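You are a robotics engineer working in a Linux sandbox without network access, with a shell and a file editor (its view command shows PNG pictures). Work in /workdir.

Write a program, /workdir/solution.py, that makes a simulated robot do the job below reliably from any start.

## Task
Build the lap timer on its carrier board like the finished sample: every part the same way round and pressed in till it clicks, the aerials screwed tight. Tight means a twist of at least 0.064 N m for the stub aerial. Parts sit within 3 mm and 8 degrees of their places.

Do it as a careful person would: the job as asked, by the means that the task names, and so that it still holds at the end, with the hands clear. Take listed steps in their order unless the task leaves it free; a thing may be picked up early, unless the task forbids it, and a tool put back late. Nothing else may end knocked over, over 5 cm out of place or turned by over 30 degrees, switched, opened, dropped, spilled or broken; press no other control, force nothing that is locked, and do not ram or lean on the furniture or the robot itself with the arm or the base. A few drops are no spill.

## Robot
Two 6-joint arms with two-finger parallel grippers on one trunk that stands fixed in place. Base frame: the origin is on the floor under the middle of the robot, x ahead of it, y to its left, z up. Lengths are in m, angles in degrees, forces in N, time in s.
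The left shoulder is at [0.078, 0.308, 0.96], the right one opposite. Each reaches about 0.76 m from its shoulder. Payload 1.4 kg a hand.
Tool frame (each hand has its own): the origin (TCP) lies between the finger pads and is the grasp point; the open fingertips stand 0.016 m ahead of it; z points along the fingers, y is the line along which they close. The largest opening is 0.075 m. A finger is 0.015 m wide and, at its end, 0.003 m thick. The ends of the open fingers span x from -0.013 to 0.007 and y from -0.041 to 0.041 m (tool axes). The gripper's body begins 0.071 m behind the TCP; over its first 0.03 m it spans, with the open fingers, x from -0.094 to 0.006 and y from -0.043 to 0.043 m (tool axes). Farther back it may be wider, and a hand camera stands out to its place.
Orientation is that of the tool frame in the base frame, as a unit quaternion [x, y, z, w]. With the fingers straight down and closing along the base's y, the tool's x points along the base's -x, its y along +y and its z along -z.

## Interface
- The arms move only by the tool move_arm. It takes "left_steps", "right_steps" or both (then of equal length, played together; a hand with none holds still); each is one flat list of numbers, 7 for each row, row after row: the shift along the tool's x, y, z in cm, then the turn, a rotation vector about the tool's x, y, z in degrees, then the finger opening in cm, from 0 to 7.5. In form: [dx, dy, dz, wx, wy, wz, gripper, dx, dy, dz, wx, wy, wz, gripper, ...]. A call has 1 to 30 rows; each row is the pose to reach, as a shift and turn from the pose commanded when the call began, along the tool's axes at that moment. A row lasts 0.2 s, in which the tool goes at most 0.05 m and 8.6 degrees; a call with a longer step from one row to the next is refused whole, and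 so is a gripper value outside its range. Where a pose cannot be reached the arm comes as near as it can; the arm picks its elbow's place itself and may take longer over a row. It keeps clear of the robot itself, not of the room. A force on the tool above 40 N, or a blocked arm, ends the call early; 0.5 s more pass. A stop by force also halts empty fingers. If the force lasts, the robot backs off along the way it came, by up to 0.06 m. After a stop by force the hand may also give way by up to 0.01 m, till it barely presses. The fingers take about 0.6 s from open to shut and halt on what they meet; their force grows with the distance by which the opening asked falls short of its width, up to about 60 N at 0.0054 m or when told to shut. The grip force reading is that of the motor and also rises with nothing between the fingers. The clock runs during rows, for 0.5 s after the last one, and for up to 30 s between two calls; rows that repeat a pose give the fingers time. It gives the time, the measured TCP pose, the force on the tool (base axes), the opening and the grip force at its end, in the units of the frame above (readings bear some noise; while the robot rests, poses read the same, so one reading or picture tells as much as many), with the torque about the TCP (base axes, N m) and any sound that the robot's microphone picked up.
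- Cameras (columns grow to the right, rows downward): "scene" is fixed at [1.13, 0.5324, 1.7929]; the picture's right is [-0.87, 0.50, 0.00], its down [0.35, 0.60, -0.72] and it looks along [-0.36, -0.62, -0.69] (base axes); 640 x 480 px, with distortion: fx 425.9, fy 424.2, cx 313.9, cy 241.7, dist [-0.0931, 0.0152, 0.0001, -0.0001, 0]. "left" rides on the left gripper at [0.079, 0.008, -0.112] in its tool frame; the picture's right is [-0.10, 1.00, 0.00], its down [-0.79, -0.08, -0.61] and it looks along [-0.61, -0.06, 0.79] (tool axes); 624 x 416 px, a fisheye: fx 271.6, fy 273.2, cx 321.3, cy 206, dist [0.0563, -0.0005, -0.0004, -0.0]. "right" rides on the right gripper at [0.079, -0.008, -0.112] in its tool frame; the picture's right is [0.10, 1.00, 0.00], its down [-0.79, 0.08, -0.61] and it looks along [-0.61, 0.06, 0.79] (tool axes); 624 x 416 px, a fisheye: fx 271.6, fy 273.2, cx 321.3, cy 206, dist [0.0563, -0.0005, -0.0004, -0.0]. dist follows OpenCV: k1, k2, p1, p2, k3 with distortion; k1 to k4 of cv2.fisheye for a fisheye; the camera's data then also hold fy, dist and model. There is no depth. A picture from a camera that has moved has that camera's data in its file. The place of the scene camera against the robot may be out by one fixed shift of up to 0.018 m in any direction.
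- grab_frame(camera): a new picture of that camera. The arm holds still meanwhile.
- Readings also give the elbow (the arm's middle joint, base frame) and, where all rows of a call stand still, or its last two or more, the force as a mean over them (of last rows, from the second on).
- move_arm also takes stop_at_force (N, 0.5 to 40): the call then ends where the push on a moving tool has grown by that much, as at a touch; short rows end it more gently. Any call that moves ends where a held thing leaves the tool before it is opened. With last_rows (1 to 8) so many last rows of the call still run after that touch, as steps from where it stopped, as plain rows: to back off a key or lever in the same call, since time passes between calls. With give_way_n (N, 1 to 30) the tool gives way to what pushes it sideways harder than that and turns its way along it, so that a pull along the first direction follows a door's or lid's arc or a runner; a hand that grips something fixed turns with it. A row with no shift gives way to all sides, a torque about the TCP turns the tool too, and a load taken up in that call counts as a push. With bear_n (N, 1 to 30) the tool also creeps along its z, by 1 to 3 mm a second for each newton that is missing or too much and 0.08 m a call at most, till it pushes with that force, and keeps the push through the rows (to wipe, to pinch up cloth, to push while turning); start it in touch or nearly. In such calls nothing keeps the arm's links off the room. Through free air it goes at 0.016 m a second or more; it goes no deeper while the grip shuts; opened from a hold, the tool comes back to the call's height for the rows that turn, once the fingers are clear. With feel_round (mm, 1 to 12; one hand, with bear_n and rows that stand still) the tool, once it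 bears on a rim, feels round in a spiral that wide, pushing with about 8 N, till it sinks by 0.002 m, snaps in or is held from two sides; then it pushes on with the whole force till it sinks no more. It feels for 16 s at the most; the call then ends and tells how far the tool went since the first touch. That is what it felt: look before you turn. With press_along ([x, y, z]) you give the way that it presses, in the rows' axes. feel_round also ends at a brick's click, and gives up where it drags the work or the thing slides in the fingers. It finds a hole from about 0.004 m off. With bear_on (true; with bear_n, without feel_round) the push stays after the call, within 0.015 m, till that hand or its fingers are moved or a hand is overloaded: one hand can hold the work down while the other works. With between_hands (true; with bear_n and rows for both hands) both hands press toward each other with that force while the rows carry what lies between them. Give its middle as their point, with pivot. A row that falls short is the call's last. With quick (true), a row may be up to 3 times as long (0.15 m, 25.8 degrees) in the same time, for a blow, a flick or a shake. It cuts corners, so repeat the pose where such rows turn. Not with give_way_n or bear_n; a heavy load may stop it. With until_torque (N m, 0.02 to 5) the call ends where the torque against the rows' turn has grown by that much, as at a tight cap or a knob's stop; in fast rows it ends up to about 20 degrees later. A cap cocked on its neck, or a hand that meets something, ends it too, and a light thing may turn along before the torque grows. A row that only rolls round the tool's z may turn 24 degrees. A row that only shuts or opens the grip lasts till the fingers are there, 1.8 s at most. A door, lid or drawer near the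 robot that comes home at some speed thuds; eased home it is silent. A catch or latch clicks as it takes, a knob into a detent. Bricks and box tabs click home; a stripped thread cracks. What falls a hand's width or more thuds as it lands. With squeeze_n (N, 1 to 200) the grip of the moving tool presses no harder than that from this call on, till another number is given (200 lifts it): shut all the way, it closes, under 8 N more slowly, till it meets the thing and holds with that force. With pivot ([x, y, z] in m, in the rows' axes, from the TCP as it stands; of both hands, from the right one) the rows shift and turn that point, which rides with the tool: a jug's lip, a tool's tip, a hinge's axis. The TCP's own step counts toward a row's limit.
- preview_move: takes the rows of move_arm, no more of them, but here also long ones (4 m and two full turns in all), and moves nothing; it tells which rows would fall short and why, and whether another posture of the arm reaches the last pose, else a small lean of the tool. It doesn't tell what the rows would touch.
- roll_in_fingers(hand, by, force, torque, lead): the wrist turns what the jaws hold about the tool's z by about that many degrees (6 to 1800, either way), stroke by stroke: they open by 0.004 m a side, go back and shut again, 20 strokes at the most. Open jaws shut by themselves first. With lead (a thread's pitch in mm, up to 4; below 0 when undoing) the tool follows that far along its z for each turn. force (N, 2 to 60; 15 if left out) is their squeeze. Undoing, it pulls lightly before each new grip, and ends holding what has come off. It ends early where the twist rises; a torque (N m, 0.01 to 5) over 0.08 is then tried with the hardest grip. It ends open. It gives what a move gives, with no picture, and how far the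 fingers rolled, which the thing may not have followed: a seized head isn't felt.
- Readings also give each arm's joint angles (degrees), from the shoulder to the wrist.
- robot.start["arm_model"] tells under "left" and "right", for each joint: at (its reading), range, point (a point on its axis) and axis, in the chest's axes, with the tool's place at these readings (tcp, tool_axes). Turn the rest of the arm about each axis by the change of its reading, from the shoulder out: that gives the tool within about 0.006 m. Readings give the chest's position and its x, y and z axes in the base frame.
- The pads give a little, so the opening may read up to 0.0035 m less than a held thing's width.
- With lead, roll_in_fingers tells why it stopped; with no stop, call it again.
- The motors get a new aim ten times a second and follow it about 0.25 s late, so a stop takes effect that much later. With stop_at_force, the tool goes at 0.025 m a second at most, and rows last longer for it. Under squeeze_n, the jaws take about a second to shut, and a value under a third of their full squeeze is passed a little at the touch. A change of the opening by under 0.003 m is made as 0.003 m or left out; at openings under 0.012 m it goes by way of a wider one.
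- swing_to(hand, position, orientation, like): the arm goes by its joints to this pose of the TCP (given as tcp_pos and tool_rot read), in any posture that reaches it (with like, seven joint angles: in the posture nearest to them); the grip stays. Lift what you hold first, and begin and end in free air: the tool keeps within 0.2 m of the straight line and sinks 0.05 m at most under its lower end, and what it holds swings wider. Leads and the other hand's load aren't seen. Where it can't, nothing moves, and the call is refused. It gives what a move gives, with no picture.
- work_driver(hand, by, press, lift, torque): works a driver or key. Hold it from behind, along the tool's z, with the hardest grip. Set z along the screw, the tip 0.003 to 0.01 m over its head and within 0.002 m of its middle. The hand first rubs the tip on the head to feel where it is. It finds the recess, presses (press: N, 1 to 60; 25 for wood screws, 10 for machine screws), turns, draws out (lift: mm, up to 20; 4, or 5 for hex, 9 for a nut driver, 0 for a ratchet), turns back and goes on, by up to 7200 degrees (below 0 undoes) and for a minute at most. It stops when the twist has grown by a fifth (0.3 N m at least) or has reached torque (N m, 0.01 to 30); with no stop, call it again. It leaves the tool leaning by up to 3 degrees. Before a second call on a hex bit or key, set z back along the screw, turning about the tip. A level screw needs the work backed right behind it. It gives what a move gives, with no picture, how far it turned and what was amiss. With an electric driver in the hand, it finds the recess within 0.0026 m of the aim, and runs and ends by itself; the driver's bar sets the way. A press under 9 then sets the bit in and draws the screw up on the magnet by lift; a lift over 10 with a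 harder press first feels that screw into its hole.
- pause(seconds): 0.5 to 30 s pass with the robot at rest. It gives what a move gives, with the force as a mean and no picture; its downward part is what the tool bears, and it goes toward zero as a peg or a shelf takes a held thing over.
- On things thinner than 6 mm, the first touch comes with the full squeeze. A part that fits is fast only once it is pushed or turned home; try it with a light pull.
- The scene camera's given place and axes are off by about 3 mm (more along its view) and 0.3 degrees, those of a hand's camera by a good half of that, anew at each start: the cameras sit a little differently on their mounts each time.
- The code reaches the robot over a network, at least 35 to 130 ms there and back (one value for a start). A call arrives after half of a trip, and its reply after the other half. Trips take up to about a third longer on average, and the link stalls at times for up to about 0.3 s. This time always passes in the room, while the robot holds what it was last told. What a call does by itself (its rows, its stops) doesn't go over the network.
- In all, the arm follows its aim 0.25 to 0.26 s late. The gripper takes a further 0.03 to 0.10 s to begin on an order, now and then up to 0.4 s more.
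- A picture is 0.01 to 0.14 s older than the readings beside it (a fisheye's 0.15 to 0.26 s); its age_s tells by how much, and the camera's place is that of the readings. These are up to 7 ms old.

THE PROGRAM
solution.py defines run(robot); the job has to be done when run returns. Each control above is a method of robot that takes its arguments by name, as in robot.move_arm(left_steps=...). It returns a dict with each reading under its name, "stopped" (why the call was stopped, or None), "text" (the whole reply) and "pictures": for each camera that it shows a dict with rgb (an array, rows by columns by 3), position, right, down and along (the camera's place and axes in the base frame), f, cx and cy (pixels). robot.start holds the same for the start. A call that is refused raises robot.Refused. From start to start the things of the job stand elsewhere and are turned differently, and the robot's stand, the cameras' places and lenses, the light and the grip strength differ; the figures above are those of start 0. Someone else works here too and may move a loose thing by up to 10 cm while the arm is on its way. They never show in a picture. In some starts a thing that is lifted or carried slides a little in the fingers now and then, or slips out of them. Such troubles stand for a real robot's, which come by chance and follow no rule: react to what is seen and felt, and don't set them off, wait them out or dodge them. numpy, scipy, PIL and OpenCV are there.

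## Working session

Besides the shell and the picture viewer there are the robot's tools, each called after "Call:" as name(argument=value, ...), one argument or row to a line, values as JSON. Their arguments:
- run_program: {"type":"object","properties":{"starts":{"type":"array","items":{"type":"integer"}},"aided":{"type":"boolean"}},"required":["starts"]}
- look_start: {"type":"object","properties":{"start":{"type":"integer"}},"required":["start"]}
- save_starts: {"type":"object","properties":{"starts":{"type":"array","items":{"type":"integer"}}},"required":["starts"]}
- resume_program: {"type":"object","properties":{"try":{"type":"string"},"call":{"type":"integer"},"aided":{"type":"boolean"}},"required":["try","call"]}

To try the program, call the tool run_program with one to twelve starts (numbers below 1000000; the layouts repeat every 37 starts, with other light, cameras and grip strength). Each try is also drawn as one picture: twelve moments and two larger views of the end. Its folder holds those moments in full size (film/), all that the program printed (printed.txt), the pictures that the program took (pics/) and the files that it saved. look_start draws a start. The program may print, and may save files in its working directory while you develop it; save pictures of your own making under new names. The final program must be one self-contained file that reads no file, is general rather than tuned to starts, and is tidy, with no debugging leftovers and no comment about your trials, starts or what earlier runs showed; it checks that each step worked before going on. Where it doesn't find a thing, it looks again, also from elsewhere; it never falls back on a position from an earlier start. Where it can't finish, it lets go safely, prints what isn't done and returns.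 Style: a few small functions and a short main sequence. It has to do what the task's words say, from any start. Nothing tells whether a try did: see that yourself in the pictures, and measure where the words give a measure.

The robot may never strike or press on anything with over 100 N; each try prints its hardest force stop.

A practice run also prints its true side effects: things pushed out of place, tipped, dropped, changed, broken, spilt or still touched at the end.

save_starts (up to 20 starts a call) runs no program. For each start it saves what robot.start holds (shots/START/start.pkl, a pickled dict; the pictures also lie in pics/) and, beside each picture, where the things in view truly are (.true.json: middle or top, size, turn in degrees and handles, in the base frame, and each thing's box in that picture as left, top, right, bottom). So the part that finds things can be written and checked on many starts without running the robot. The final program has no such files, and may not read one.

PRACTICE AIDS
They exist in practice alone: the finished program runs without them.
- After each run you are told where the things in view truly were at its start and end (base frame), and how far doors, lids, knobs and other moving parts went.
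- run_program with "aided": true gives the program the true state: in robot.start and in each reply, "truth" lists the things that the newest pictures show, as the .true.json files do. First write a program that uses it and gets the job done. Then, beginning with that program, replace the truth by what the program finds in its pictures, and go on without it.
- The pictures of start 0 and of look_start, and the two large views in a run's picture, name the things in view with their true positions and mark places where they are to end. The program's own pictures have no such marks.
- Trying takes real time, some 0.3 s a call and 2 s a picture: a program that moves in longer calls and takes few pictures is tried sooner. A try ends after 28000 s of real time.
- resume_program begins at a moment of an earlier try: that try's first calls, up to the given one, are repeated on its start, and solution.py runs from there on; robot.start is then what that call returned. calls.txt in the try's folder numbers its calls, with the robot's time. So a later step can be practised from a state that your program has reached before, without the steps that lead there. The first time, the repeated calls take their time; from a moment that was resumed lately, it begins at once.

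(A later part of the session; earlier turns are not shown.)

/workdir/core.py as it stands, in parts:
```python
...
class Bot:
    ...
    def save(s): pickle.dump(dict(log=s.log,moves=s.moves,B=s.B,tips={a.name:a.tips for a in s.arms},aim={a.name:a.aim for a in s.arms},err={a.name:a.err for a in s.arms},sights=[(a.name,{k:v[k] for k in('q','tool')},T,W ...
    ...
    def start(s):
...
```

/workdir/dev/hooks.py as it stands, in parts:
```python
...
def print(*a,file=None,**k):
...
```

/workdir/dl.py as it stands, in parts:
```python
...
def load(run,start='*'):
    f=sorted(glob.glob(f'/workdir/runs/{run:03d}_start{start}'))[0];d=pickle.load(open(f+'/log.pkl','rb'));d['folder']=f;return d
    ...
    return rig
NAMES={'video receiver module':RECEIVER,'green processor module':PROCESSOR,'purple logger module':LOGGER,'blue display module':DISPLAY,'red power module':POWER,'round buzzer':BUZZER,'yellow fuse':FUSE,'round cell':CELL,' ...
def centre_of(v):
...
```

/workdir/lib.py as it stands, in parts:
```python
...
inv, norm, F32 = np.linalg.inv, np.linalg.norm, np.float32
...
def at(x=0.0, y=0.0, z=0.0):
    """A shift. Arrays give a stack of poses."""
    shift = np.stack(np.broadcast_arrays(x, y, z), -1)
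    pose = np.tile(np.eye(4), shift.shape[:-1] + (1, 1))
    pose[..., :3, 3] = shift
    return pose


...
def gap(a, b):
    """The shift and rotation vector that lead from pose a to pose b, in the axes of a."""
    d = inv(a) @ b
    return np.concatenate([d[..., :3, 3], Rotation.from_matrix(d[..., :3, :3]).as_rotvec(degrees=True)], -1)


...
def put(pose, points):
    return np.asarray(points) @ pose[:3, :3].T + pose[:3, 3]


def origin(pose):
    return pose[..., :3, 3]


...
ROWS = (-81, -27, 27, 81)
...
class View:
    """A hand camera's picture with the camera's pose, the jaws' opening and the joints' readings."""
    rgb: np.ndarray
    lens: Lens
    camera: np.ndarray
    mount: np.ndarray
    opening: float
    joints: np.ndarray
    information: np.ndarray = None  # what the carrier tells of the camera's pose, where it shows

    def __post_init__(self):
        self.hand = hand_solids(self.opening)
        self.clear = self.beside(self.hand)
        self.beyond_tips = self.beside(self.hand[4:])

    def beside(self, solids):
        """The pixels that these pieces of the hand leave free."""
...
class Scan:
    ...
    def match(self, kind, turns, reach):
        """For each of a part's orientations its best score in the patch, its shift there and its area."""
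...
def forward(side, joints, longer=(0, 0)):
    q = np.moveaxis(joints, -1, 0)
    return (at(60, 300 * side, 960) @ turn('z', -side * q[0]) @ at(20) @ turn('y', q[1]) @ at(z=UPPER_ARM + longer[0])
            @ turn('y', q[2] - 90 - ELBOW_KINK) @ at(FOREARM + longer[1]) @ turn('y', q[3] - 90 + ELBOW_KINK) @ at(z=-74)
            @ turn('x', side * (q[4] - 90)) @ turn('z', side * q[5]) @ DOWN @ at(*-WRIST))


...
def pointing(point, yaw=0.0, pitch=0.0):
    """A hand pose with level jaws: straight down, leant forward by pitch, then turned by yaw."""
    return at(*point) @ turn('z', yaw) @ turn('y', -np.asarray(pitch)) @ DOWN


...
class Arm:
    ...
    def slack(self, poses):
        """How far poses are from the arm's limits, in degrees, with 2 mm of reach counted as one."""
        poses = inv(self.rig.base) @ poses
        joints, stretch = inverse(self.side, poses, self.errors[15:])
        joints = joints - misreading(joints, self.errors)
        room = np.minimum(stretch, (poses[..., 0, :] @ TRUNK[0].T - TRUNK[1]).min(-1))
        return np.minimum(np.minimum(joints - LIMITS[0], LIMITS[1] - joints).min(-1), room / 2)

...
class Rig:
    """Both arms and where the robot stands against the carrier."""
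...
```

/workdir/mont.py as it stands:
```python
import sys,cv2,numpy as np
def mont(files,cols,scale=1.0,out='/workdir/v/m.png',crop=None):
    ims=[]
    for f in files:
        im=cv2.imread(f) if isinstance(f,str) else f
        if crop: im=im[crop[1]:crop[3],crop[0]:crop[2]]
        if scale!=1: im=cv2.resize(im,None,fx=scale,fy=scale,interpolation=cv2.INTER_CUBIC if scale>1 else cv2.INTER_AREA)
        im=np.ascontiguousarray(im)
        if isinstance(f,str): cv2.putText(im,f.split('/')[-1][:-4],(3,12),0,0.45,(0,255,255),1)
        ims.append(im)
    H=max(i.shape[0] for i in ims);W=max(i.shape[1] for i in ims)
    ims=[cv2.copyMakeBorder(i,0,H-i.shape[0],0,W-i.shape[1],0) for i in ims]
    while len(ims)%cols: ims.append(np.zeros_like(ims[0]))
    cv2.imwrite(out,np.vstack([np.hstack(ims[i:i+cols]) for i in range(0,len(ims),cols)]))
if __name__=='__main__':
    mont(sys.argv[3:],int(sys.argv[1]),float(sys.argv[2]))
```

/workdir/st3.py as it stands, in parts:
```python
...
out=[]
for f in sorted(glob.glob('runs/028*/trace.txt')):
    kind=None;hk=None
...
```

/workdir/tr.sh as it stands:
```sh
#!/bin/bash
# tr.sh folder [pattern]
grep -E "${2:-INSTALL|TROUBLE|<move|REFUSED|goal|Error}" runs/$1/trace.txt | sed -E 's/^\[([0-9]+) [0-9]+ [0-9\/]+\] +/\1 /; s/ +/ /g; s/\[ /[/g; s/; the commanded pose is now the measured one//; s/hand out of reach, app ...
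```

```bash
cd /workdir; ./tr.sh 028_start310 'INSTALL|take|goal|PUSH|HOOKED|TROUBLE|ON |AT |FREE|<|CARR|SCREW|lower|BLOCK|ABAN' 135 | awk '$1>=266 && $1<505'
```

```text
266 TROUBLE the buzzer cannot be gripped as it lies 
266 INSTALL stub aerial [58. -27. 5.9]
269 take stub aerial [-98.2 74.9 -5.1] yaw 103 tilt 90 q0.74 left p-30 y103 l-0 cost 32.6
271 lower 12 0 [2.1 1. 3.7] lag [-2.2 1.2 -10.6 9.8 -2.8 -5.7]
273 lower 26 0 [-2.3 -1.5 -5.1] lag [-2.2 1.2 -10.6 9.8 -2.8 -5.7]
273 ABANDON w21.8 [-105.8 85.5 15.3]
276 TROUBLE the hand did not get down to the stub aerial 
278 CARRIER [2.7 -1.3 0. 0. 0. 1.2]
278 take stub aerial [-104.6 68.3 -4.9] yaw 103 tilt 90 q0.75 left p-30 y103 l0 cost 34.2
280 lower 12 0 [1.3 1.5 3.3] lag [-2.9 -0.7 -5.7 7.4 -3.6 -2. ]
282 lower 26 0 [-0.3 -0.3 -5.4] lag [-2.9 -0.7 -5.7 7.4 -3.6 -2. ]
282 ABANDON w21.8 [-107.7 84. 15.5]
285 TROUBLE the hand did not get down to the stub aerial 
288 take stub aerial [-114.4 -79.6 -5.1] yaw -133 tilt 89 q0.68 right p19 y47 l-0 cost 39.7
290 lower 12 0 [0.6 -1. 0.3] lag [-1.6 -3. 5.3 -4.6 -1.9 -3.6]
292 lower 26 0 [0.4 -0.2 -1.2] lag [-2.3 1.6 -1.2 -0.3 -2.2 -0.7]
295 FREE True 7.8
297 taken w11.3 slip [1.1 0.1 -1.1 0. -0.1 -0.3]
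297 goal stage (array([-96.3, -43.5, -5.2]), 'p20 y30 l0', 'slack 19')
299 lower 12 0 [0.1 0.1 0.2] lag [0.3 -0.5 0.6 -0.7 0.7 -0.6]
300 lower 16 1 [-0.5 -0.3 -5.4] lag [0.3 -0.5 0.6 -0.7 0.7 -0.6]
306 take stub aerial [-115.3 -65.6 -5.2] yaw -150 tilt 90 q0.69 left p-30 y-150 l0 cost 30.8
308 lower 12 0 [1.2 1. 2.9] lag [-2.3 -11.6 15. -9.9 -2.8 -6.7]
310 lower 26 0 [0.5 0.8 0.4] lag [-2.8 -9.7 10.9 -6. -0.7 -5.7]
313 FREE True 7.2
315 taken w11.3 slip [-0.9 -0.1 0. -0.2 0.7 -0.1]
315 goal SEAT ('p60 y1 l0', 'slack 1')
317 lower 12 0 [2.1 0.9 3.3] lag [-2.6 -0.6 -6.6 6.2 -4.4 1.3]
318 AT [-1.2 0.1 4.4 0.3 -8.6 -0.2] raw [-0.9 0.1 4.4 0.4 -8.9 -0.2] slip [-0.8 -0.1 0.1 -0.1 1. -0.1] m0.88 
319 lower 8 1 [0.3 0.1 -0. ] lag [-2.6 -0.6 -6.6 6.2 -4.4 1.3]
321 ON [0.8 1.5 4.4 -0.4 -8.2 0.3] raw [0.1 1.5 4.3 -0.4 -8.4 0.3] slip [-0.5 -0. -0.6 -0.1 1.2 -0.1] m0.89 want z5.1
324 lower 8 1 [-0.6 0.4 0.3] lag [-2.6 -0.6 -6.6 6.2 -4.4 1.3]
325 HOOKED [2. -0.1] [0. -0.] [-3.4 1.1 0.9 0.5 0.7 -0.2]
326 AT [-1.1 -1.2 4.7 0.1 -0.2 -0.2] raw [-1.6 -1.2 4.7 -0. -0.5 -0.1] slip [-0.7 0. -0.5 -0.1 1.5 -0. ] m0.90 
328 FREE True 6.2
330 lower 12 0 [1.9 1.5 5.8] lag [0. 0. 0. 0. 0. 0.]
331 AT [-2. 0.4 5.6 -0.2 -8.1 0.1] raw [-2.3 0.5 5.5 -0.2 -8. 0.2] slip [-0.7 -0. -0.4 -0.1 1.4 -0. ] m0.89 
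332 lower 8 1 [0.7 0.4 0.7] lag [0. 0. 0. 0. 0. 0.]
334 ON [1.3 2.6 4.7 0. -8.3 0.6] raw [0.4 2.6 4.6 0. -8.4 0.6] slip [-0.6 -0. -0.8 -0. 1.5 -0. ] m0.89 want z5.1
337 lower 8 1 [-0.6 0.9 1. ] lag [0. 0. 0. 0. 0. 0.]
338 HOOKED [2. -0.1] [2. -0.1] [-2.7 -0.1 -2.7 0.3 0.2 -0.4]
339 AT [2. -0.3 2.1 -0.2 -0.7 -0.2] raw [1.6 -0.2 2.1 -0.2 -0.7 -0.2] slip [-1. -0. -0.9 -0. 1.5 -0.1] m0.89 
439 ABANDON w0.0 [48. -19. 47.1]
442 TROUBLE the hand does not hold the stub aerial squarely 
444 BLOCKER stub aerial [58.2 -18.5 6.4] yaw 0 tilt 90 q0.69 51.37395107746124
446 CARRIER [-7.5 0.7 0. 0. 0. 2.7]
448 CARRIER [-17.7 4.5 0. 0. 0. -1.8]
448 TROUBLE the stub aerial is not where it was 
450 take stub aerial [16.9 243.8 4.4] yaw -86 tilt 91 q0.82 left p45 y4 l1 cost 34.7
452 lower 12 0 [1.4 1. 0.5] lag [-2.9 2.8 -7.3 4.9 -7.4 -2.3]
454 lower 26 0 [0.4 -0. -1.4] lag [-2.6 5.6 -9.1 4.3 -6. -1. ]
457 FREE True 5.3
459 taken w49.0 slip [-0.3 0.2 -0.5 0. 0.9 -0.2]
459 goal stage (array([-135. , -24. , -5.2]), 'p30 y-0 l-0', 'slack 28')
461 lower 12 0 [1. 1.3 4.2] lag [-2.2 -5.9 1.5 1.4 -2.8 -6.5]
462 lower 16 1 [-1. -0. -8.4] lag [-2.2 -5.9 1.5 1.4 -2.8 -6.5]
468 take stub aerial [-130.6 -48.6 -5. ] yaw -91 tilt 90 q0.75 right p-30 y-91 l0 cost 19.3
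470 lower 12 0 [1.1 -0.8 -0.5] lag [-1.3 3. -4.9 3.7 -0.4 -0.1]
472 lower 26 0 [-0.6 0.1 -0.8] lag [-1.1 2.1 -0.3 -1.2 -0.9 1.1]
475 FREE True 8.5
477 taken w11.3 slip [-0.1 -0.1 -1.6 -0.1 0.9 -0.1]
477 goal SEAT ('p60 y43 l0', 'slack 11')
479 lower 12 0 [-2.5 4.5 -1.2] lag [1.9 3. -3.5 1.8 -9.2 3.9]
480 AT [5.9 -9.5 11. 5.3 -5.8 -0.9] raw [5.9 -9.4 11. 5.4 -5.5 -1.1] slip [-0.1 -0.4 -1.7 -0.2 0.7 -0.4] m0.65 
481 lower 8 1 [-4.9 6.6 -5.5] lag [1.9 3. -3.5 1.8 -9.2 3.9]
483 ON [9.1 -9.1 1.6 4.8 -4.8 -1.6] raw [6.2 -12.1 1.3 4.7 -4.4 -1.6] slip [2.1 -0.9 -5.6 -0.1 0.3 -0.7] m0.65 want z5.1
486 lower 8 1 [1.6 0.5 1.5] lag [1.9 3. -3.5 1.8 -9.2 3.9]
487 HOOKED [1.3 1.5] [0. 0.] [-6. -7.6 -9.7 -1.5 2.1 -0.8]
488 AT [-4.6 -7.8 -6.2 -1.9 1.5 -0.9] raw [-6.2 -9.8 -6. -2.5 1.5 -0.9] slip [2.3 -0.7 -5.2 -0.3 -0.1 -0.4] m0.85 
490 FREE True 8.0
492 lower 12 0 [-2.8 4.9 -2.1] lag [2.5 3.7 -1.7 -1.9 -9.3 1.4]
493 AT [4.5 -7.8 11.8 4.8 -4.9 -1.3] raw [2.3 -10.1 11.4 4.3 -4.1 -1.4] slip [2.3 -0.7 -5. -0.4 -1.1 -0.6] m0.71 
494 lower 8 1 [-3.4 4.5 -2.5] lag [2.5 3.7 -1.7 -1.9 -9.3 1.4]
496 ON [-0.3 -8.4 -5.3 4.9 -4.4 -0.6] raw [-1.3 -9.6 -5.5 5. -4.5 -0.7] slip [2.1 -0.7 -4.7 -0.5 -0.9 -0.7] m0.76 want z5.1
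499 lower 8 1 [2.9 2.9 6.1] lag [2.5 3.7 -1.7 -1.9 -9.3 1.4]
500 HOOKED [1.3 1.5] [1.3 1.5] [-6.9 -8.2 -9.3 -1.5 2.7 -0.9]
501 AT [-5.1 -7.5 -6.2 -1.2 1.4 -1. ] raw [-5. -7.6 -6.1 -0.9 0.4 -1. ] slip [2. -0.7 -4.4 -0.7 -0. -0.3] m0.86 
503 FREE True 9.0
```

View /workdir/runs/028_start310/film.png

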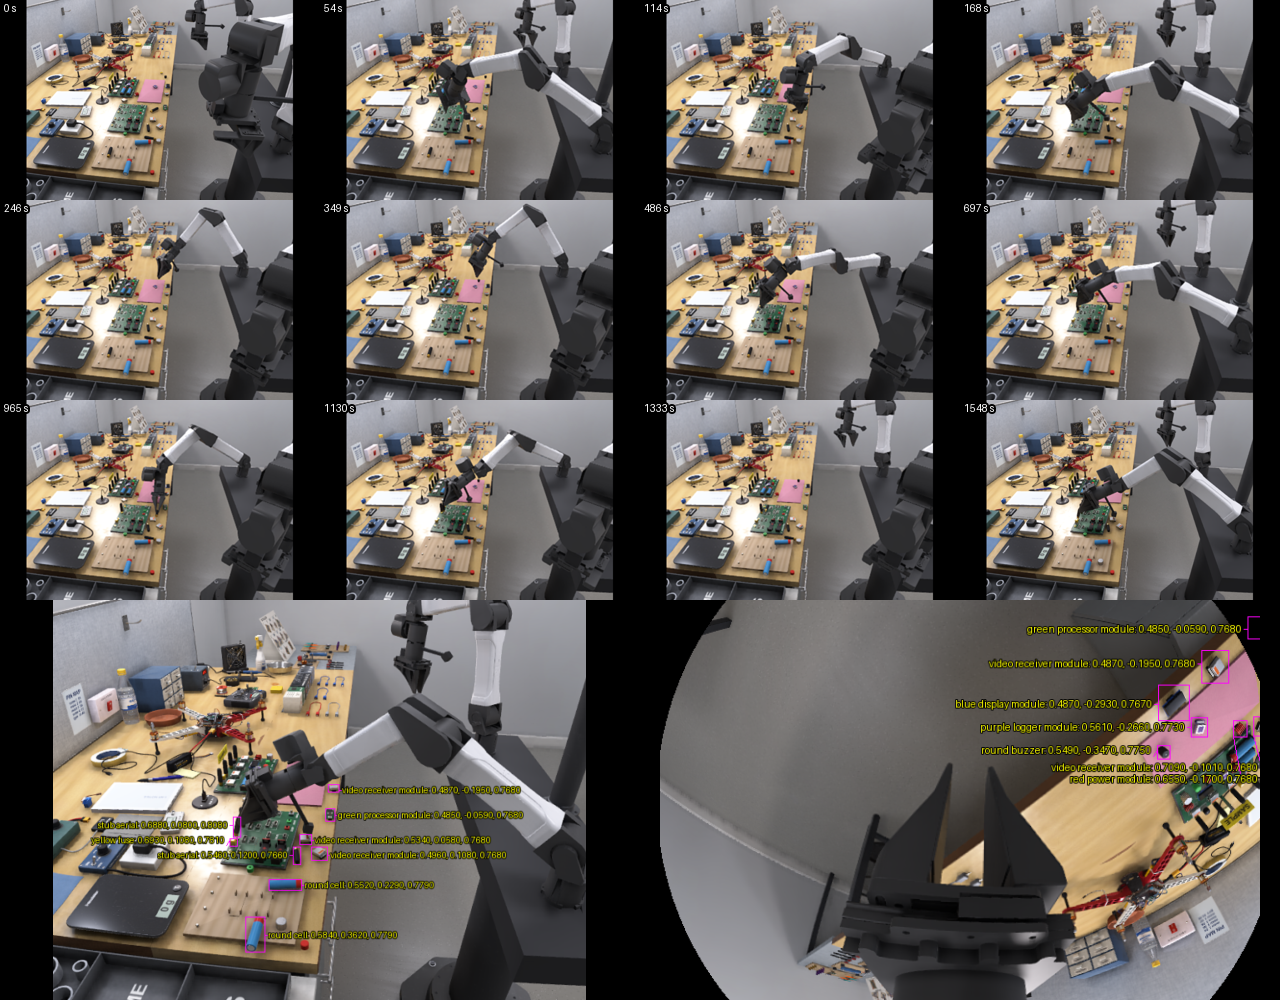

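```bash
cd /workdir; export OMP_NUM_THREADS=1 OPENBLAS_NUM_THREADS=1; cat > r1.py <<'EOF'
from dl import *
class R:
    Refused=ValueError
L=[]
for st in range(37):
    r=R();r.start=common_dev.start(st);rig=Rig(r);c=-origin(rig.base)
    row=[]
    for y in ROWS:
        best=[]
        for p in (50,60):
            yaws=np.arange(-130,131,5);b=0
            for arm in rig.arms:
                h=pointing((58,y,5.9+37),yaws,p)@at(z=-9.5)
                b=max(b,(arm.slack(h)>4).sum()*5)
            best.append(b)
        row.append('%d/%d'%tuple(best))
    L.append((c[0],c[1],st,row))
for l in sorted(L): print('%d %d'%l[:2],l[2],*l[3])
EOF
python r1.py
```

```text
440 -56 2 185/175 180/170 170/160 170/160
440 8 33 180/170 160/160 170/165 180/170
448 46 29 165/160 160/160 175/170 180/170
450 84 9 155/155 170/165 180/170 185/170
450 152 19 170/170 180/170 185/175 185/170
492 102 3 140/145 155/155 165/160 170/165
494 -64 13 170/160 160/155 140/145 135/145
496 40 4 140/150 135/140 150/150 165/155
496 138 5 145/150 160/155 165/165 175/165
498 86 6 135/135 145/145 160/155 165/165
500 88 27 135/135 145/145 155/155 165/165
504 54 18 135/140 135/140 150/150 160/160
506 -14 1 150/150 140/140 130/135 145/145
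542 42 22 115/125 110/120 125/130 140/140
546 -60 36 140/140 130/135 115/125 110/120
546 32 26 115/125 105/120 120/130 135/140
552 -2 8 125/130 110/120 110/120 120/130
554 -14 21 125/135 115/125 100/120 120/130
556 -8 0 125/130 105/120 100/120 120/130
560 106 28 105/115 120/130 130/135 135/140
562 -70 30 135/135 125/125 105/120 100/110
584 88 16 80/100 100/110 110/120 120/130
592 0 24 95/115 75/100 75/100 95/115
594 -2 17 95/115 75/100 75/95 95/115
594 140 35 90/110 100/120 110/120 120/130
596 44 15 80/100 70/95 90/110 105/120
596 148 11 90/110 105/120 110/125 120/130
598 -2 10 95/105 75/95 75/95 95/105
600 -20 23 95/110 80/100 60/90 85/105
600 56 31 70/95 75/95 95/105 105/115
602 -2 20 90/105 70/95 65/95 85/105
602 0 25 85/105 70/95 70/95 85/105
604 -70 34 105/115 90/110 75/100 55/85
606 36 12 70/100 55/85 80/100 95/110
606 82 32 50/80 80/100 90/110 105/120
610 44 7 65/90 55/85 80/100 95/110
658 42 14 0/50 0/30 0/65 35/75
```

```bash
cd /workdir; export OMP_NUM_THREADS=1 OPENBLAS_NUM_THREADS=1; cat > c1.py <<'EOF'
from dl import *
import sys,re
for st in map(int,sys.argv[2:]):
    d=load(int(sys.argv[1]),st);out=[];last=None;p0=None
    inst={int(m.group(1)):m.group(2)[:3] for m in re.finditer(r'\[(\d+) [^\]]*\] INSTALL (\w+)',open(d['folder']+'/trace.txt').read())}
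    for V in d['views']:
        if V['information'] is None or V['n']<40: continue
        if norm(origin(V['camera']@inv(V['mount']))[:2])>130: continue
        c=V['carrier'];g=gap(np.eye(4),V['cam0']@inv(inv(c)@V['camera']))
        T=[t for t in V['truth'] or [] if t['name']=='yellow fuse' and norm(put(V['base'],np.multiply(t['centre'],1e3))-[58,54,10])<40 and t['tilt']<2 and t['centre'][2]<.7835]
        if T:
            p=np.r_[np.multiply(T[0]['centre'][:2],1e3),T[0]['yaw']];p0=p if p0 is None else p0
            if last is None or abs(p-last).max()>1.5: out.append('%d%s:%d,%d,%d'%(V['n'],inst[max(k for k in inst if k<=V['n'])],*(p-p0)));last=p
    print(st,*out)
EOF
python c1.py 28 37 76 114 153 191 231 349 434
```

```text
37 97buz:0,0,0 149stu:1,-3,-1 265stu:1,-5,-2 388stu:-2,-4,-1 534stu:-4,-5,-1 907vid:-9,0,1
76 116buz:0,0,0 628stu:-2,1,0 836vid:-4,1,1
114 99buz:0,0,0 338stu:-2,-1,0 570stu:-2,-3,0 590stu:-5,-2,0
153 344stu:0,0,0
191 134buz:0,0,0
231 116buz:0,0,0 518stu:-1,-4,-2 694stu:-3,-2,-1 913vid:-4,-5,-2
349
434 116buz:0,0,0 324stu:-2,0,0 437stu:-3,-2,-1 572stu:-6,-2,-1 648stu:-13,2,1 711stu:-8,3,-1 906vid:-12,7,1
```

```bash
cd /workdir; P='take|goal|TROUBLE|FREE|<|CARR|lower|BLOCK|ABAN|scan|SEARCH'; ./tr.sh 028_start37 "$P" 200 | awk '$1>=904 && $1<950'; echo; ./tr.sh 028_start114 "$P" 170 | awk '($1>=700 && $1<714) || ($1>=1018 && $1<1046)'; echo; ./tr.sh 028_start37 "$P" 150 | awk '$1>=1054 && $1<1095'
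```

```text
907 CARRIER [-8. -1.7 0. 0. 0. 1.4]
907 scan v74 [-124.7 6.2 -4.3] ['video receiver [-124.9 5.7 -4.3] yaw -87 tilt 1 q0.79', 'power module [-134.1 -44.6 -3.7] yaw 91 tilt 0 q0.53', 'red key cap [-104.2 62. -6.1] yaw 19 tilt 0 q0.73']
907 take video receiver [-124.9 5.7 -4.3] yaw -87 tilt 1 q0.79 left p35 y-87 l-1 cost 4.2
909 lower 12 0 [1.9 -1.1 7.5] lag [0. 0. 0. 0. 0. 0.]
911 lower 26 0 [1.5 0.3 0.7] lag [-1.8 -2.9 5.5 -9.1 -1.3 -1.6]
914 FREE False 2.0
914 ABANDON w22.8 [-127.1 12. 7.9]
917 TROUBLE the video receiver does not come up 
919 scan v76 [-124.7 4.2 -4.2] ['video receiver [-130.8 7.3 -4.1] yaw -88 tilt 0 q0.64', 'power module [-133.7 -44.8 -3.7] yaw 91 tilt 0 q0.52', 'red key cap [-103.9 61.9 -6.2] yaw -19 tilt 0 q0.70']
919 take video receiver [-130.8 7.3 -4.1] yaw -88 tilt 0 q0.64 left p35 y-88 l-0 cost 8.9
921 lower 12 0 [1.1 0.4 4.8] lag [-0.6 -8.6 3.2 -0.2 1.2 -4.2]
923 lower 26 0 [1. 1.8 0. ] lag [-5. -7. 0.2 4.7 -3.9 -5.4]
926 FREE False 2.5
926 ABANDON w22.8 [-135.2 11.2 9.4]
929 TROUBLE the video receiver does not come up 
932 scan v78 [-130.8 5.9 -4.2] ['video receiver [-138.4 8.7 -4.2] yaw -88 tilt 0 q0.63', 'power module [-132.7 -44.7 -4.3] yaw 90 tilt 0 q0.59', 'red key cap [-104. 62.5 -6.2] yaw -2 tilt 0 q0.74']
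932 take video receiver [-138.4 8.7 -4.2] yaw -88 tilt 0 q0.63 left p45 y-88 l0 cost 11.7
935 lower 12 0 [3.1 0.6 5.4] lag [0. 0. 0. 0. 0. 0.]
937 lower 26 0 [2.5 1.2 1. ] lag [-1.8 -0.7 -2.8 3.3 2.7 -3.9]
938 lower 26 0 [1.8 0.6 0.4] lag [0.8 -6.1 5.7 -9.7 15. -4.8]
939 ABANDON w13.9 [-134.5 13.9 4.5]
942 TROUBLE the hand does not hold the video receiver squarely 
945 scan v80 [-138.2 6.6 -4. ] ['power module [-136.8 -44.7 -3. ] yaw 89 tilt 0 q0.51', 'red key cap [-104. 63.1 -6.2] yaw 18 tilt 0 q0.76']
947 scan v81 [-138.2 6.6 -4. ] ['power mod', 'menu knob', 'red key c', 'video rec']
947 TROUBLE the video receiver is not where it was 
949 scan v82 [-78.9 -389. 2.2] ['video receiver [-51.7 -356.7 1.8] yaw 151 tilt 0 q0.61']
949 take video receiver [-51.7 -356.7 1.8] yaw 151 tilt 0 q0.61 right p-0 y-29 l0 cost 10.6

703 scan v90 [-133.9 116.3 -3.8] ['video receiver [-130.8 117.7 -3.7] yaw 107 tilt 0 q0.50']
703 take video receiver [-130.8 117.7 -3.7] yaw 107 tilt 0 q0.50 right p45 y107 l-0 cost 7.4
705 lower 12 0 [1.3 1.6 4.5] lag [-0.4 7.6 -15. 15. -1.6 -1.4]
707 lower 26 0 [1.4 1.7 0.5] lag [-0.7 9. -15. 10.3 -1.8 1.1]
710 FREE False 0.9
710 ABANDON w22.8 [-135.1 106.5 9.5]
713 TROUBLE the video receiver does not come up 
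1018 SEARCH logger 0
1020 scan v144 [76.3 -158.1 0. ] ['logger [81.7 -156.5 -5.7] yaw 75 tilt 0 q0.37']
1022 scan v145 [81.7 -156.5 -5.7] ['logger [81.7 -156.7 -5.7] yaw 74 tilt 1 q0.43']
1022 take logger [81.7 -156.7 -5.7] yaw 74 tilt 1 q0.43 right p35 y74 l1 cost 4.4
1024 lower 12 0 [0.7 -0. 3.7] lag [-0.8 0.1 -8.4 7.9 -1.3 2.8]
1026 lower 26 0 [-0.6 1. -0.3] lag [0.2 3.7 -15. 15. -2.7 -0.8]
1029 FREE False 3.1
1029 ABANDON w20.8 [73.9 -167.1 8.8]
1032 TROUBLE the logger does not come up 
1034 scan v147 [81.9 -155.2 -5.5] ['logger [81.3 -157.9 -5.4] yaw 75 tilt 1 q0.74']
1034 take logger [81.3 -157.9 -5.4] yaw 75 tilt 1 q0.74 right p35 y75 l0 cost 9.4
1036 lower 12 0 [1.2 1.8 3.5] lag [1.1 2.3 -12. 7.5 0. 3.1]
1038 lower 26 0 [0.1 -0.5 0.1] lag [0.1 2.6 -12.8 9. -2.1 0.6]
1041 FREE False 3.5
1041 ABANDON w20.8 [69.7 -166.6 9.3]
1044 TROUBLE the logger does not come up 

1057 scan v101 [-41.9 -144.5 -4. ] ['video receiver [-42.4 -145. -3.1] yaw 119 tilt 17 q0.68', 'processor [-0.4 -212.8 -3.7] yaw 79 tilt 1 q0.70']
1057 take video receiver [-42.4 -145. -3.1] yaw 119 tilt 17 q0.68 right p4 y118 l3 cost 11.6
1059 lower 12 0 [-2.7 -3.2 -2.4] lag [-2. -9.9 15. -15. 0.9 -2.8]
1061 lower 26 0 [-3.8 -0.1 -8.3] lag [-2. -9.9 15. -15. 0.9 -2.8]
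1061 ABANDON w33.1 [-39.2 -142.2 18.4]
1064 TROUBLE the hand did not get down to the video receiver 
1066 scan v103 [-44.6 -144.7 -2.3] ['video receiver [-41.8 -138.7 -3.6] yaw 132 tilt 17 q0.64', 'processor [-0.1 -212.2 -4.2] yaw 79 tilt 1 q0.66']
1066 take video receiver [-41.8 -138.7 -3.6] yaw 132 tilt 17 q0.64 right p8 y132 l2 cost 18.8
1068 lower 12 0 [-1.6 -3.1 -0.5] lag [-1.8 -11.1 15. -14.1 2.6 -1.8]
1070 lower 26 0 [-2.9 -0. -11.4] lag [-1.8 -11.1 15. -14.1 2.6 -1.8]
1070 ABANDON w33.1 [-40.1 -137.2 21.7]
1073 TROUBLE the hand did not get down to the video receiver 
1075 scan v105 [-45.2 -139.4 -2.9] ['video receiver [-38.9 -139.6 -3.9] yaw 136 tilt 17 q0.66', 'logger [-88.9 -184.3 0.1] yaw 88 tilt 1 q0.68']
1075 take video receiver [-38.9 -139.6 -3.9] yaw 136 tilt 17 q0.66 right p3 y135 l2 cost 23.3
1077 lower 12 0 [-2.9 -4.3 -2.1] lag [-3.3 -9.6 15. -12.5 0.4 -2.9]
1079 lower 26 0 [-4.1 -2.2 -3.6] lag [-2.9 -12.7 15. -15. 2.6 -3.4]
1080 lower 26 0 [-4.1 -1. -7.8] lag [-2.9 -12.7 15. -15. 2.6 -3.4]
1080 ABANDON w33.1 [-37.4 -134.7 18.3]
1083 TROUBLE the hand did not get down to the video receiver 
1085 scan v107 [-43.1 -138.2 -3. ] ['logger [-88.6 -184. 0.8] yaw 88 tilt 1 q0.51', 'video receiver [-37.1 -134.3 -3.9] yaw 136 tilt 1 q0.51']
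1085 take video receiver [-37.1 -134.3 -3.9] yaw 136 tilt 1 q0.51 right p21 y46 l0 cost 70.4
1087 lower 12 0 [-2.3 -3.8 -1.2] lag [-3.1 -7.2 15. -9.7 0.7 -1.5]
1089 lower 26 0 [-0.5 0.1 -2.1] lag [-2.9 -5.9 15. -14. -0.4 -3.6]
1090 lower 26 0 [-2.9 -1.9 -1.9] lag [-4.1 -6.2 15. -12.2 -1.2 -4.5]
1093 FREE True 13.6
```

```bash
cd /workdir; export OMP_NUM_THREADS=1 OPENBLAS_NUM_THREADS=1; cat > l1.py <<'EOF'
from dl import *
import re
V=lambda r:[np.array(x.split(),float) for x in re.findall(r'\[([^\]]*)',r)]
R=[]
for st in (37,76,114,153,191,231,349,434):
    d=load(28,st);byn={v['n']:v for v in d['views']}
    for l in open(d['folder']+'/trace.txt'):
        m=re.match(r'\[(\d+) [^\]]*\] +(lower 12 0.*)',l)
        if m and int(m.group(1))+1 in byn:
            v=byn[int(m.group(1))+1];miss,lag=V(m.group(2));s=1 if v['arm']=='left' else -1
            h=forward(s,v['joints']);p=origin(h)-[60,300*s,960];rad=p[:2]/norm(p[:2]);tan=np.array([-rad[1],rad[0]])
            R.append([st,s,*v['joints'],*lag,miss[:2]@rad,miss[:2]@tan*s,miss[2]])
R=np.array(R);np.save('lag.npy',R);print(len(R))
np.set_printoptions(precision=1)
print('by elbow: n, lag mean, miss(rad,tan,z) mean | sd')
for lo,hi in ((0,40),(40,50),(50,60),(60,70),(70,85),(85,100),(100,170)):
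    r=R[(R[:,4]>=lo)&(R[:,4]<hi)]
    if len(r): print(lo,hi,len(r),r[:,8:].mean(0),r[:,8:].std(0))
print('by roll')
for lo,hi in ((-120,-90),(-90,-60),(-60,-30),(-30,30),(30,60),(60,90),(90,120)):
    r=R[(R[:,7]>=lo)&(R[:,7]<hi)]
    if len(r): print(lo,hi,len(r),r[:,8:].mean(0),r[:,8:].std(0))
big=R[(abs(R[:,8:14]).max(1)>14)|(abs(R[:,14:]).max(1)>5)];print(big[:45].round(0).astype(int))
EOF
python l1.py
```

```text
450
by elbow: n, lag mean, miss(rad,tan,z) mean | sd
0 40 21 [-0.9  2.  -5.   3.6 -1.2 -0.9  1.   0.9  2.2] [0.8 5.3 7.2 5.3 1.1 1.6 1.  0.8 2.4]
40 50 42 [-1.1  0.2 -1.9  1.9 -1.2 -1.   0.3  0.9  1.3] [0.9 2.9 6.8 5.1 1.4 1.8 0.9 1.  2.2]
50 60 76 [-0.6  0.  -0.9  1.1 -0.7 -0.4 -0.3  1.4  0.1] [0.9 3.5 6.5 5.2 1.4 1.7 1.9 3.  2.5]
60 70 75 [-1.  -0.3 -0.3  0.5 -1.2 -1.1 -0.2  0.9  0.1] [1.1 3.3 5.8 4.2 1.5 1.8 1.3 1.8 1.9]
70 85 75 [-1.  -0.2 -0.4  0.7 -1.  -1.1 -0.   0.4  0.3] [1.  2.5 4.4 3.5 1.8 1.6 1.  1.8 1.2]
85 100 43 [-1.4 -0.4 -0.9  0.7 -1.4 -1.4  0.4  0.7  0.6] [1.1 2.3 3.  2.9 1.6 1.7 0.7 0.8 1.1]
100 170 118 [-1.2 -0.6 -0.6  0.8 -0.8 -1.5  0.3  0.   1. ] [2.1 2.4 3.2 2.9 1.8 2.5 1.2 2.3 1.5]
by roll
-120 -90 36 [-1.  -1.2  0.7 -0.6 -0.4 -1.3  0.   0.5  0.4] [1.1 3.8 6.2 5.2 1.3 1.7 1.3 0.9 1.4]
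-90 -60 54 [-1.1 -0.7 -0.1  0.3 -1.2 -1.2  0.2  0.3  0.9] [1.  2.9 4.5 3.2 1.5 2.  0.9 1.5 1.6]
-60 -30 62 [-1.2  0.  -1.4  1.5 -1.5 -1.3  0.5  0.5  1.3] [1.3 3.4 5.7 5.  1.5 1.9 1.1 1.3 2.1]
-30 30 173 [-1.   0.  -1.2  1.1 -0.9 -1.  -0.2  1.1  0.2] [1.6 2.8 5.  3.6 1.7 1.8 1.6 2.8 2.2]
30 60 60 [-1.2 -0.  -1.   1.2 -0.9 -0.9  0.2  0.4  0.7] [1.4 2.6 4.9 3.8 1.9 2.2 1.2 1.8 1.6]
60 90 32 [-0.9 -0.3 -1.1  1.4 -0.6 -1.7  0.1  0.4  0.7] [0.9 2.5 4.9 4.4 1.1 1.9 0.9 1.5 1.3]
90 120 33 [-0.5  0.2 -1.7  1.7 -1.3 -0.8  0.4  0.1  1. ] [1.7 3.8 5.6 4.4 1.1 2.8 1.  1.3 1.6]
[[  37    1   33   37  100   18   61  -51    0    0    0    0    0    0    2    0    8]
 [  37    1   31   32  113    3   52  -51    0    0    0    0    0    0    2    2    5]
 [  37   -1   23   57   59   67   86  -93   -2  -10   15  -15    1   -3   -4    2   -2]
 [  37   -1   22   56   60   69   82 -108   -2  -11   15  -14    3   -2   -3    2    0]
 [  37   -1   24   54   64   65   87 -110   -3  -10   15  -12    0   -3   -4    3   -2]
 [  37   -1   19   45   81   34   80  -24   -3   -7   15  -10    1   -2   -3    3   -1]
 [  37   -1  -14   26  115   14   84  -11   -8   -8   10   -6    0   -5   -2    5    1]
 [  37   -1   18   76   28   79   71  109   -1    9  -15   15   -1    0    2    1    5]
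 [ 114   -1   31   63   53   30   75  -11    0    0    0    0    0    0    2    6    5]
 [ 114   -1   30   76   25   50   51  -53   -1   15  -15   15   -1   -2    3    1    3]
 [ 114    1   22   66   41   73   74  -86    0    0    0    0    0    0   -1    2    5]
 [ 114    1   11   26  115   38   94 -104    0    0    0    0    0    0    1    3    6]
 [ 114    1   59   38  118   25  128  -89    0    0    0    0    0    0    2    3    6]
 [ 114   -1   52   65   51   33   55  -49    0    8  -15   15   -2   -1    2    0    4]
 [ 114   -1   24   50   76   28   73  -35   -1    4  -15   12   -1    0    3    1    4]
 [ 114   -1   34   66   45   48   99   31    0    0    0    0    0    0    2   -1    6]
 [ 114   -1  -31   29  112   31   62  -78    0    0    0    0    0    0   -1   -2    5]
 [ 114   -1   42   55   68   28   70  -48   -2    4  -15   12    1    1    3    2    4]
 [ 114   -1   29   61   55   40  111   36   -1    6  -15   15    0    4    1    0    4]
 [ 114   -1   21   65   48   47   66  -53    0    0    0    0    0    0    2    1    7]
 [ 114   -1   21   63   52   47   65  -56    0    0    0    0    0    0    2    0    6]
 [ 114   -1   21   63   52   47   65  -56    0    7  -15   15   -2    0    2   -1    4]
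 [ 153    1   19   70   36   61   76  -19   -2    7  -15   10    0   -4    0    2    0]
 [ 231    1   47   63   57   42   44  -64    0   -9   15  -12   -2    2   -1   -1    2]
 [ 231    1   72   64   60   44  124 -113    1  -10   14   -9    0    1   -1   -1    3]
 [ 231   -1   38   69   37   75   92   39    0    0    0    0    0    0    1    1    5]
 [ 349    1   30   84   21   33   67    2    0    0    0    0    0    0    1    1    6]
 [ 349    1   30   78   33   25   71    6   -2    6  -15    8   -2   -4    1    2    1]
 [ 349    1   30   81   26   30   67    2   -2    9  -15    8   -2   -3    2    2    1]
 [ 349    1   51   71   39   34  115   25   -1    7  -15    8    0   -2    2    1    1]
 [ 349    1   28   63   63    0  118   17    0    0    0    0    0    0   -4    9   -9]
 [ 349    1   28   64   60    4  118   19    0    0    0    0    0    0   -5   11   -9]
 [ 349    1   28   65   58    6  119   20    0    0    0    0    0    0   -6   11   -9]
 [ 349    1   28   65   58    7  118   20    0    0    0    0    0    0   -6   11   -9]
 [ 349    1   24   58   71   -5  103    7    0    0    0    0    0    0   -2    8   -5]
 [ 349    1   30   67   57    4  139   25    0    0    0    0    0    0    7    3    4]
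 [ 349    1    0   69   42   38   88   -6    0    0    0    0    0    0    1    3    6]
 [ 349    1   30   69   53    4  138   26    0    0    0    0    0    0   -3    6   -3]
 [ 349    1   30   69   54    3  139   26    0    0    0    0    0    0   -3    7   -3]
 [ 349    1   30   68   56    1  138   25    0    0    0    0    0    0   -5    7   -5]
 [ 349    1   30   68   58   -1  139   26    0    0    0    0    0    0   -4    7   -4]
 [ 349    1   30   69   54    4  138   25    0    0    0    0    0    0   -3    6   -2]
 [ 349    1   30   68   55    3  138   26    0    0    0    0    0    0   -3    7   -2]
 [ 349    1   30   68   56    2  138   26    0    0    0    0    0    0   -3    9   -1]
 [ 349    1   30   67   58    0  139   26    0    0    0    0    0    0   -3    8   -4]]
```

```bash
cd /workdir; export OMP_NUM_THREADS=1 OPENBLAS_NUM_THREADS=1; grep -h -E "<move|<swing|REFUSED" runs/028_start{37,114,231,153,76,191,434}/trace.txt | grep -v "heard" | cut -c1-260; grep -h -E "REFUSED" runs/028_*/trace.txt | head -3; cat > l2.py <<'EOF'
from dl import *
import re
V=lambda r:[np.array(x.split(),float) for x in re.findall(r'\[([^\]]*)',r)]
for st in (37,114,231,76):
    d=load(28,st);byn={v['n']:v for v in d['views']};out={'left':[],'right':[]}
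    for l in open(d['folder']+'/trace.txt'):
        m=re.match(r'\[(\d+) [^\]]*\] +(lower 12 0.*)',l)
        if m and int(m.group(1))+1 in byn:
            v=byn[int(m.group(1))+1];miss,lag=V(m.group(2));out[v['arm']].append('%s:%.0f,%.0f,%.0f'%(m.group(1),*miss))
    for a in out: print(st,a,*out[a])
EOF
python l2.py | sed 's/-0,/0,/g'; sed -n 48,52p runs/028_start114/calls.txt
```

```text
[220 453 1018/88]    <move_arm> {'stopped': 'stopped in row 2 (right hand): the torque grew by the amount asked; the commanded pose is now the measured one'}
[351 710 1563/111]    <move_arm> {'stopped': 'stopped in row 3 (right hand): the torque grew by the amount asked; the commanded pose is now the measured one'}
[475 957 2079/127]    <move_arm> {'stopped': 'stopped in row 2 (right hand): the torque grew by the amount asked; the commanded pose is now the measured one'}
[900 1499 3175/148]    <move_arm> {'stopped': 'stopped in row 3 (right hand): the torque grew by the amount asked; the commanded pose is now the measured one'}
[1020 1798 3905/235]    <move_arm> {'stopped': 'stopped in row 9 (left hand): the force on the tool passed its limit at 40 N (the readings are from after the stop); the commanded pose is now the measured one'}
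[1113 2080 4808/310]    <move_arm> {'right hand out of reach, approached as far as the arm can': "row 9 (row 9: the arm can't take that pose from this posture; short by 0.013 m and 0.0 degrees)"}
[48 91 256/38]    <move_arm> {'stopped': 'stopped in row 1 (left hand): the force on the tool passed its limit at 40 N (the readings are from after the stop); the commanded pose is now the measured one'}
[108 211 529/54]    <move_arm> {'stopped': 'stopped in row 21 (right hand): the arm was blocked; the commanded pose is now the measured one'}
[313 634 1402/128]    <move_arm> {'stopped': 'stopped in row 7 (right hand): the torque grew by the amount asked; the commanded pose is now the measured one'}
[424 869 1903/151]    <move_arm> {'stopped': 'stopped in row 2 (left hand): the torque grew by the amount asked; the commanded pose is now the measured one'}
[546 1106 2375/165]    <move_arm> {'stopped': 'stopped in row 2 (left hand): the torque grew by the amount asked; the commanded pose is now the measured one'}
[656 1324 2835/176]    <move_arm> {'stopped': 'stopped in row 3 (left hand): the torque grew by the amount asked; the commanded pose is now the measured one'}
[481 913 2013/155]    <move_arm> {'stopped': 'stopped in row 2 (right hand): the torque grew by the amount asked; the commanded pose is now the measured one'}
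[657 1235 2647/175]    <move_arm> {'stopped': 'stopped in row 3 (right hand): the torque grew by the amount asked; the commanded pose is now the measured one'}
[768 1450 3079/185]    <move_arm> {'stopped': 'stopped in row 3 (right hand): the torque grew by the amount asked; the commanded pose is now the measured one'}
[308 622 1448/130]    <move_arm> {'stopped': 'stopped in row 2 (left hand): the torque grew by the amount asked; the commanded pose is now the measured one'}
[418 850 1923/147]    <move_arm> {'stopped': 'stopped in row 3 (left hand): the torque grew by the amount asked; the commanded pose is now the measured one'}
[540 1098 2421/162]    <move_arm> {'stopped': 'stopped in row 2 (left hand): the torque grew by the amount asked; the commanded pose is now the measured one'}
[662 1339 2910/178]    <move_arm> {'stopped': 'stopped in row 3 (left hand): the torque grew by the amount asked; the commanded pose is now the measured one'}
[482 1069 2368/221]    <move_arm> {'stopped': 'stopped in row 2 (right hand): the torque grew by the amount asked; the commanded pose is now the measured one'}
[593 1294 2832/236]    <move_arm> {'stopped': 'stopped in row 2 (right hand): the torque grew by the amount asked; the commanded pose is now the measured one'}
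[702 1506 3261/247]    <move_arm> {'stopped': 'stopped in row 2 (right hand): the torque grew by the amount asked; the commanded pose is now the measured one'}
[818 1750 3936/271]    <move_arm> {'stopped': 'stopped in row 3 (right hand): the torque grew by the amount asked; the commanded pose is now the measured one'}
[309 684 1538/156]    <move_arm> {'stopped': 'stopped in row 3 (left hand): the torque grew by the amount asked; the commanded pose is now the measured one'}
[431 927 2048/174]    <move_arm> {'stopped': 'stopped in row 2 (left hand): the torque grew by the amount asked; the commanded pose is now the measured one'}
[540 1146 2491/185]    <move_arm> {'stopped': 'stopped in row 2 (left hand): the torque grew by the amount asked; the commanded pose is now the measured one'}
[750 1547 3473/236]    <move_arm> {'stopped': 'stopped in row 3 (left hand): the torque grew by the amount asked; the commanded pose is now the measured one'}
[288 598 1304/119]    <move_arm> {'stopped': 'stopped in row 2 (left hand): the torque grew by the amount asked; the commanded pose is now the measured one'}
[398 830 1809/139]    <move_arm> {'stopped': 'stopped in row 3 (left hand): the torque grew by the amount asked; the commanded pose is now the measured one'}
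[508 1054 2275/150]    <move_arm> {'stopped': 'stopped in row 2 (left hand): the torque grew by the amount asked; the commanded pose is now the measured one'}
[863 1810 3989/283]    <move_arm> {'stopped': 'stopped in row 1 (right hand): the held thing left the tool; the commanded pose is now the measured one'}
37 left 113:0,0,0 229:0,0,1 360:1,4,1 484:0,-1,3 909:2,-1,8 921:1,0,5 935:3,1,5 1012:2,0,4 1033:0,1,-1 1042:0,0,3 1133:3,1,1 1150:0,1,-1 1160:0,-1,-0
37 right 45:0,0,-0 62:1,-1,0 71:1,-1,-1 87:0,-2,0 96:0,-1,-1 131:0,0,-0 140:0,1,2 247:1,0,0 256:0,0,3 378:1,-1,1 387:2,-2,1 400:0,-1,1 503:1,0,1 512:1,-2,1 525:2,-1,-2 951:0,-1,-0 968:0,-1,1 977:1,-1,-0 993:1,0,-0 1059:-3,-3,-2 1068:-2,-3,-0 1077:-3,-4,-2 1087:-2,-4,-1 1105:-3,-5,1 1116:2,-1,3 1177:1,-2,-0 1186:1,-1,0 1202:-1,-1,1 1211:1,-1,3 1225:1,-2,-0 1241:0,0,1 1250:1,0,1 1264:2,0,5
114 left 44:1,0,-1 63:1,0,0 72:-1,0,0 175:0,2,5 322:1,3,6 340:3,2,6 349:1,3,4 432:0,1,2 449:1,0,-0 458:0,2,0 471:1,1,2 554:-1,0,-0 572:1,1,-0 581:1,0,0 664:0,3,-1 674:0,2,-0 688:2,1,-1 735:0,0,-1 744:0,1,1 787:0,0,-0 804:0,-1,2 814:-2,0,0 849:1,0,2 859:0,0,-1 876:0,0,1 885:0,0,0 899:-1,0,-0 913:1,-1,3 927:1,1,1 951:0,0,2 961:1,-1,0 975:0,1,0
114 right 89:2,-1,5 98:5,-4,5 113:1,0,1 129:0,0,-0 138:2,0,1 151:3,1,3 194:2,-1,-0 203:0,-2,-1 705:1,2,4 717:1,1,4 761:3,1,4 770:1,2,6 831:1,2,5 993:0,2,5 1002:4,1,4 1024:1,0,4 1036:1,2,4 1048:1,0,4 1060:2,0,7 1072:0,0,3 1080:0,1,5 1096:2,0,6 1104:1,1,4
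231 left 88:1,0,2 105:-1,0,-0 115:0,0,-0 129:0,0,0 142:0,1,-1 159:1,-1,1 176:0,-2,2 185:1,0,2 199:0,1,-1 217:0,0,1 241:0,-1,2 250:0,0,3 264:0,1,0 277:0,0,2 294:-1,1,0 311:1,1,1 328:0,1,1 345:0,1,-1 362:-1,1,-0 490:-1,2,1 666:-3,0,-2 777:-2,1,-0 794:-2,0,2 803:-2,0,2 812:-1,0,2 821:0,1,2 830:-1,0,2 858:0,-1,3 867:-1,0,1 876:-2,1,2 885:-1,1,3 894:-2,0,2 903:-1,1,1 912:-2,1,0 928:0,0,1 938:0,0,1 952:-1,0,1 1012:0,-1,2 1021:-2,0,2 1089:-1,-1,1 1098:0,0,2 1114:-1,0,3 1123:-1,0,1 1141:0,-1,4 1164:-2,0,1 1173:-1,0,2
231 right 45:2,0,1 62:1,0,0 71:3,1,2 380:1,-1,0 397:0,0,0 406:2,-1,4 508:2,0,-0 517:0,-1,-0 533:1,-1,1 542:1,1,2 684:1,1,0 693:2,0,4 840:1,0,2 969:1,0,1 978:1,1,0 994:0,0,1 1038:1,0,1 1047:1,0,5 1063:0,-1,1 1072:-1,0,-0
76 left 380:0,0,0 491:0,0,1 711:1,-1,1
76 right 45:0,0,1 63:1,-1,0 72:1,0,1 92:0,0,1 101:0,-1,-0 115:1,0,1 128:0,-1,0 137:1,-1,0 151:1,0,0 164:0,0,1 173:0,0,-0 187:1,0,-0 201:0,-1,-0 215:0,-1,0 239:-1,0,1 248:0,-1,-1 262:1,0,2 276:2,-1,1 290:1,-1,1 303:0,0,1 312:1,0,0 325:0,-1,1 334:0,0,0 348:0,0,0 362:1,0,0 398:2,1,0 407:1,0,0 509:1,0,1 518:0,0,0 601:0,0,-1 618:1,-1,-0 627:1,-1,1 729:1,0,0 738:1,0,0 826:1,-1,0 835:1,-2,1 851:1,1,1 868:1,-1,2 877:0,1,0 893:0,0,0 910:1,0,1 919:1,-1,0 935:0,0,0 952:0,-1,0 961:0,-1,-1 977:0,0,0 994:0,-1,0 1003:-1,0,0 1019:0,0,0 1028:0,-1,-0 1044:0,-1,1 1053:0,-1,-1 1069:0,0,1 1078:0,0,-0 1092:0,0,-0 1106:0,-1,-0 1120:0,-1,-1
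48 91.2 s move_arm
49 92.4 s swing_to
50 93.7 s move_arm
51 94.9 s move_arm
52 96.1 s move_arm
```

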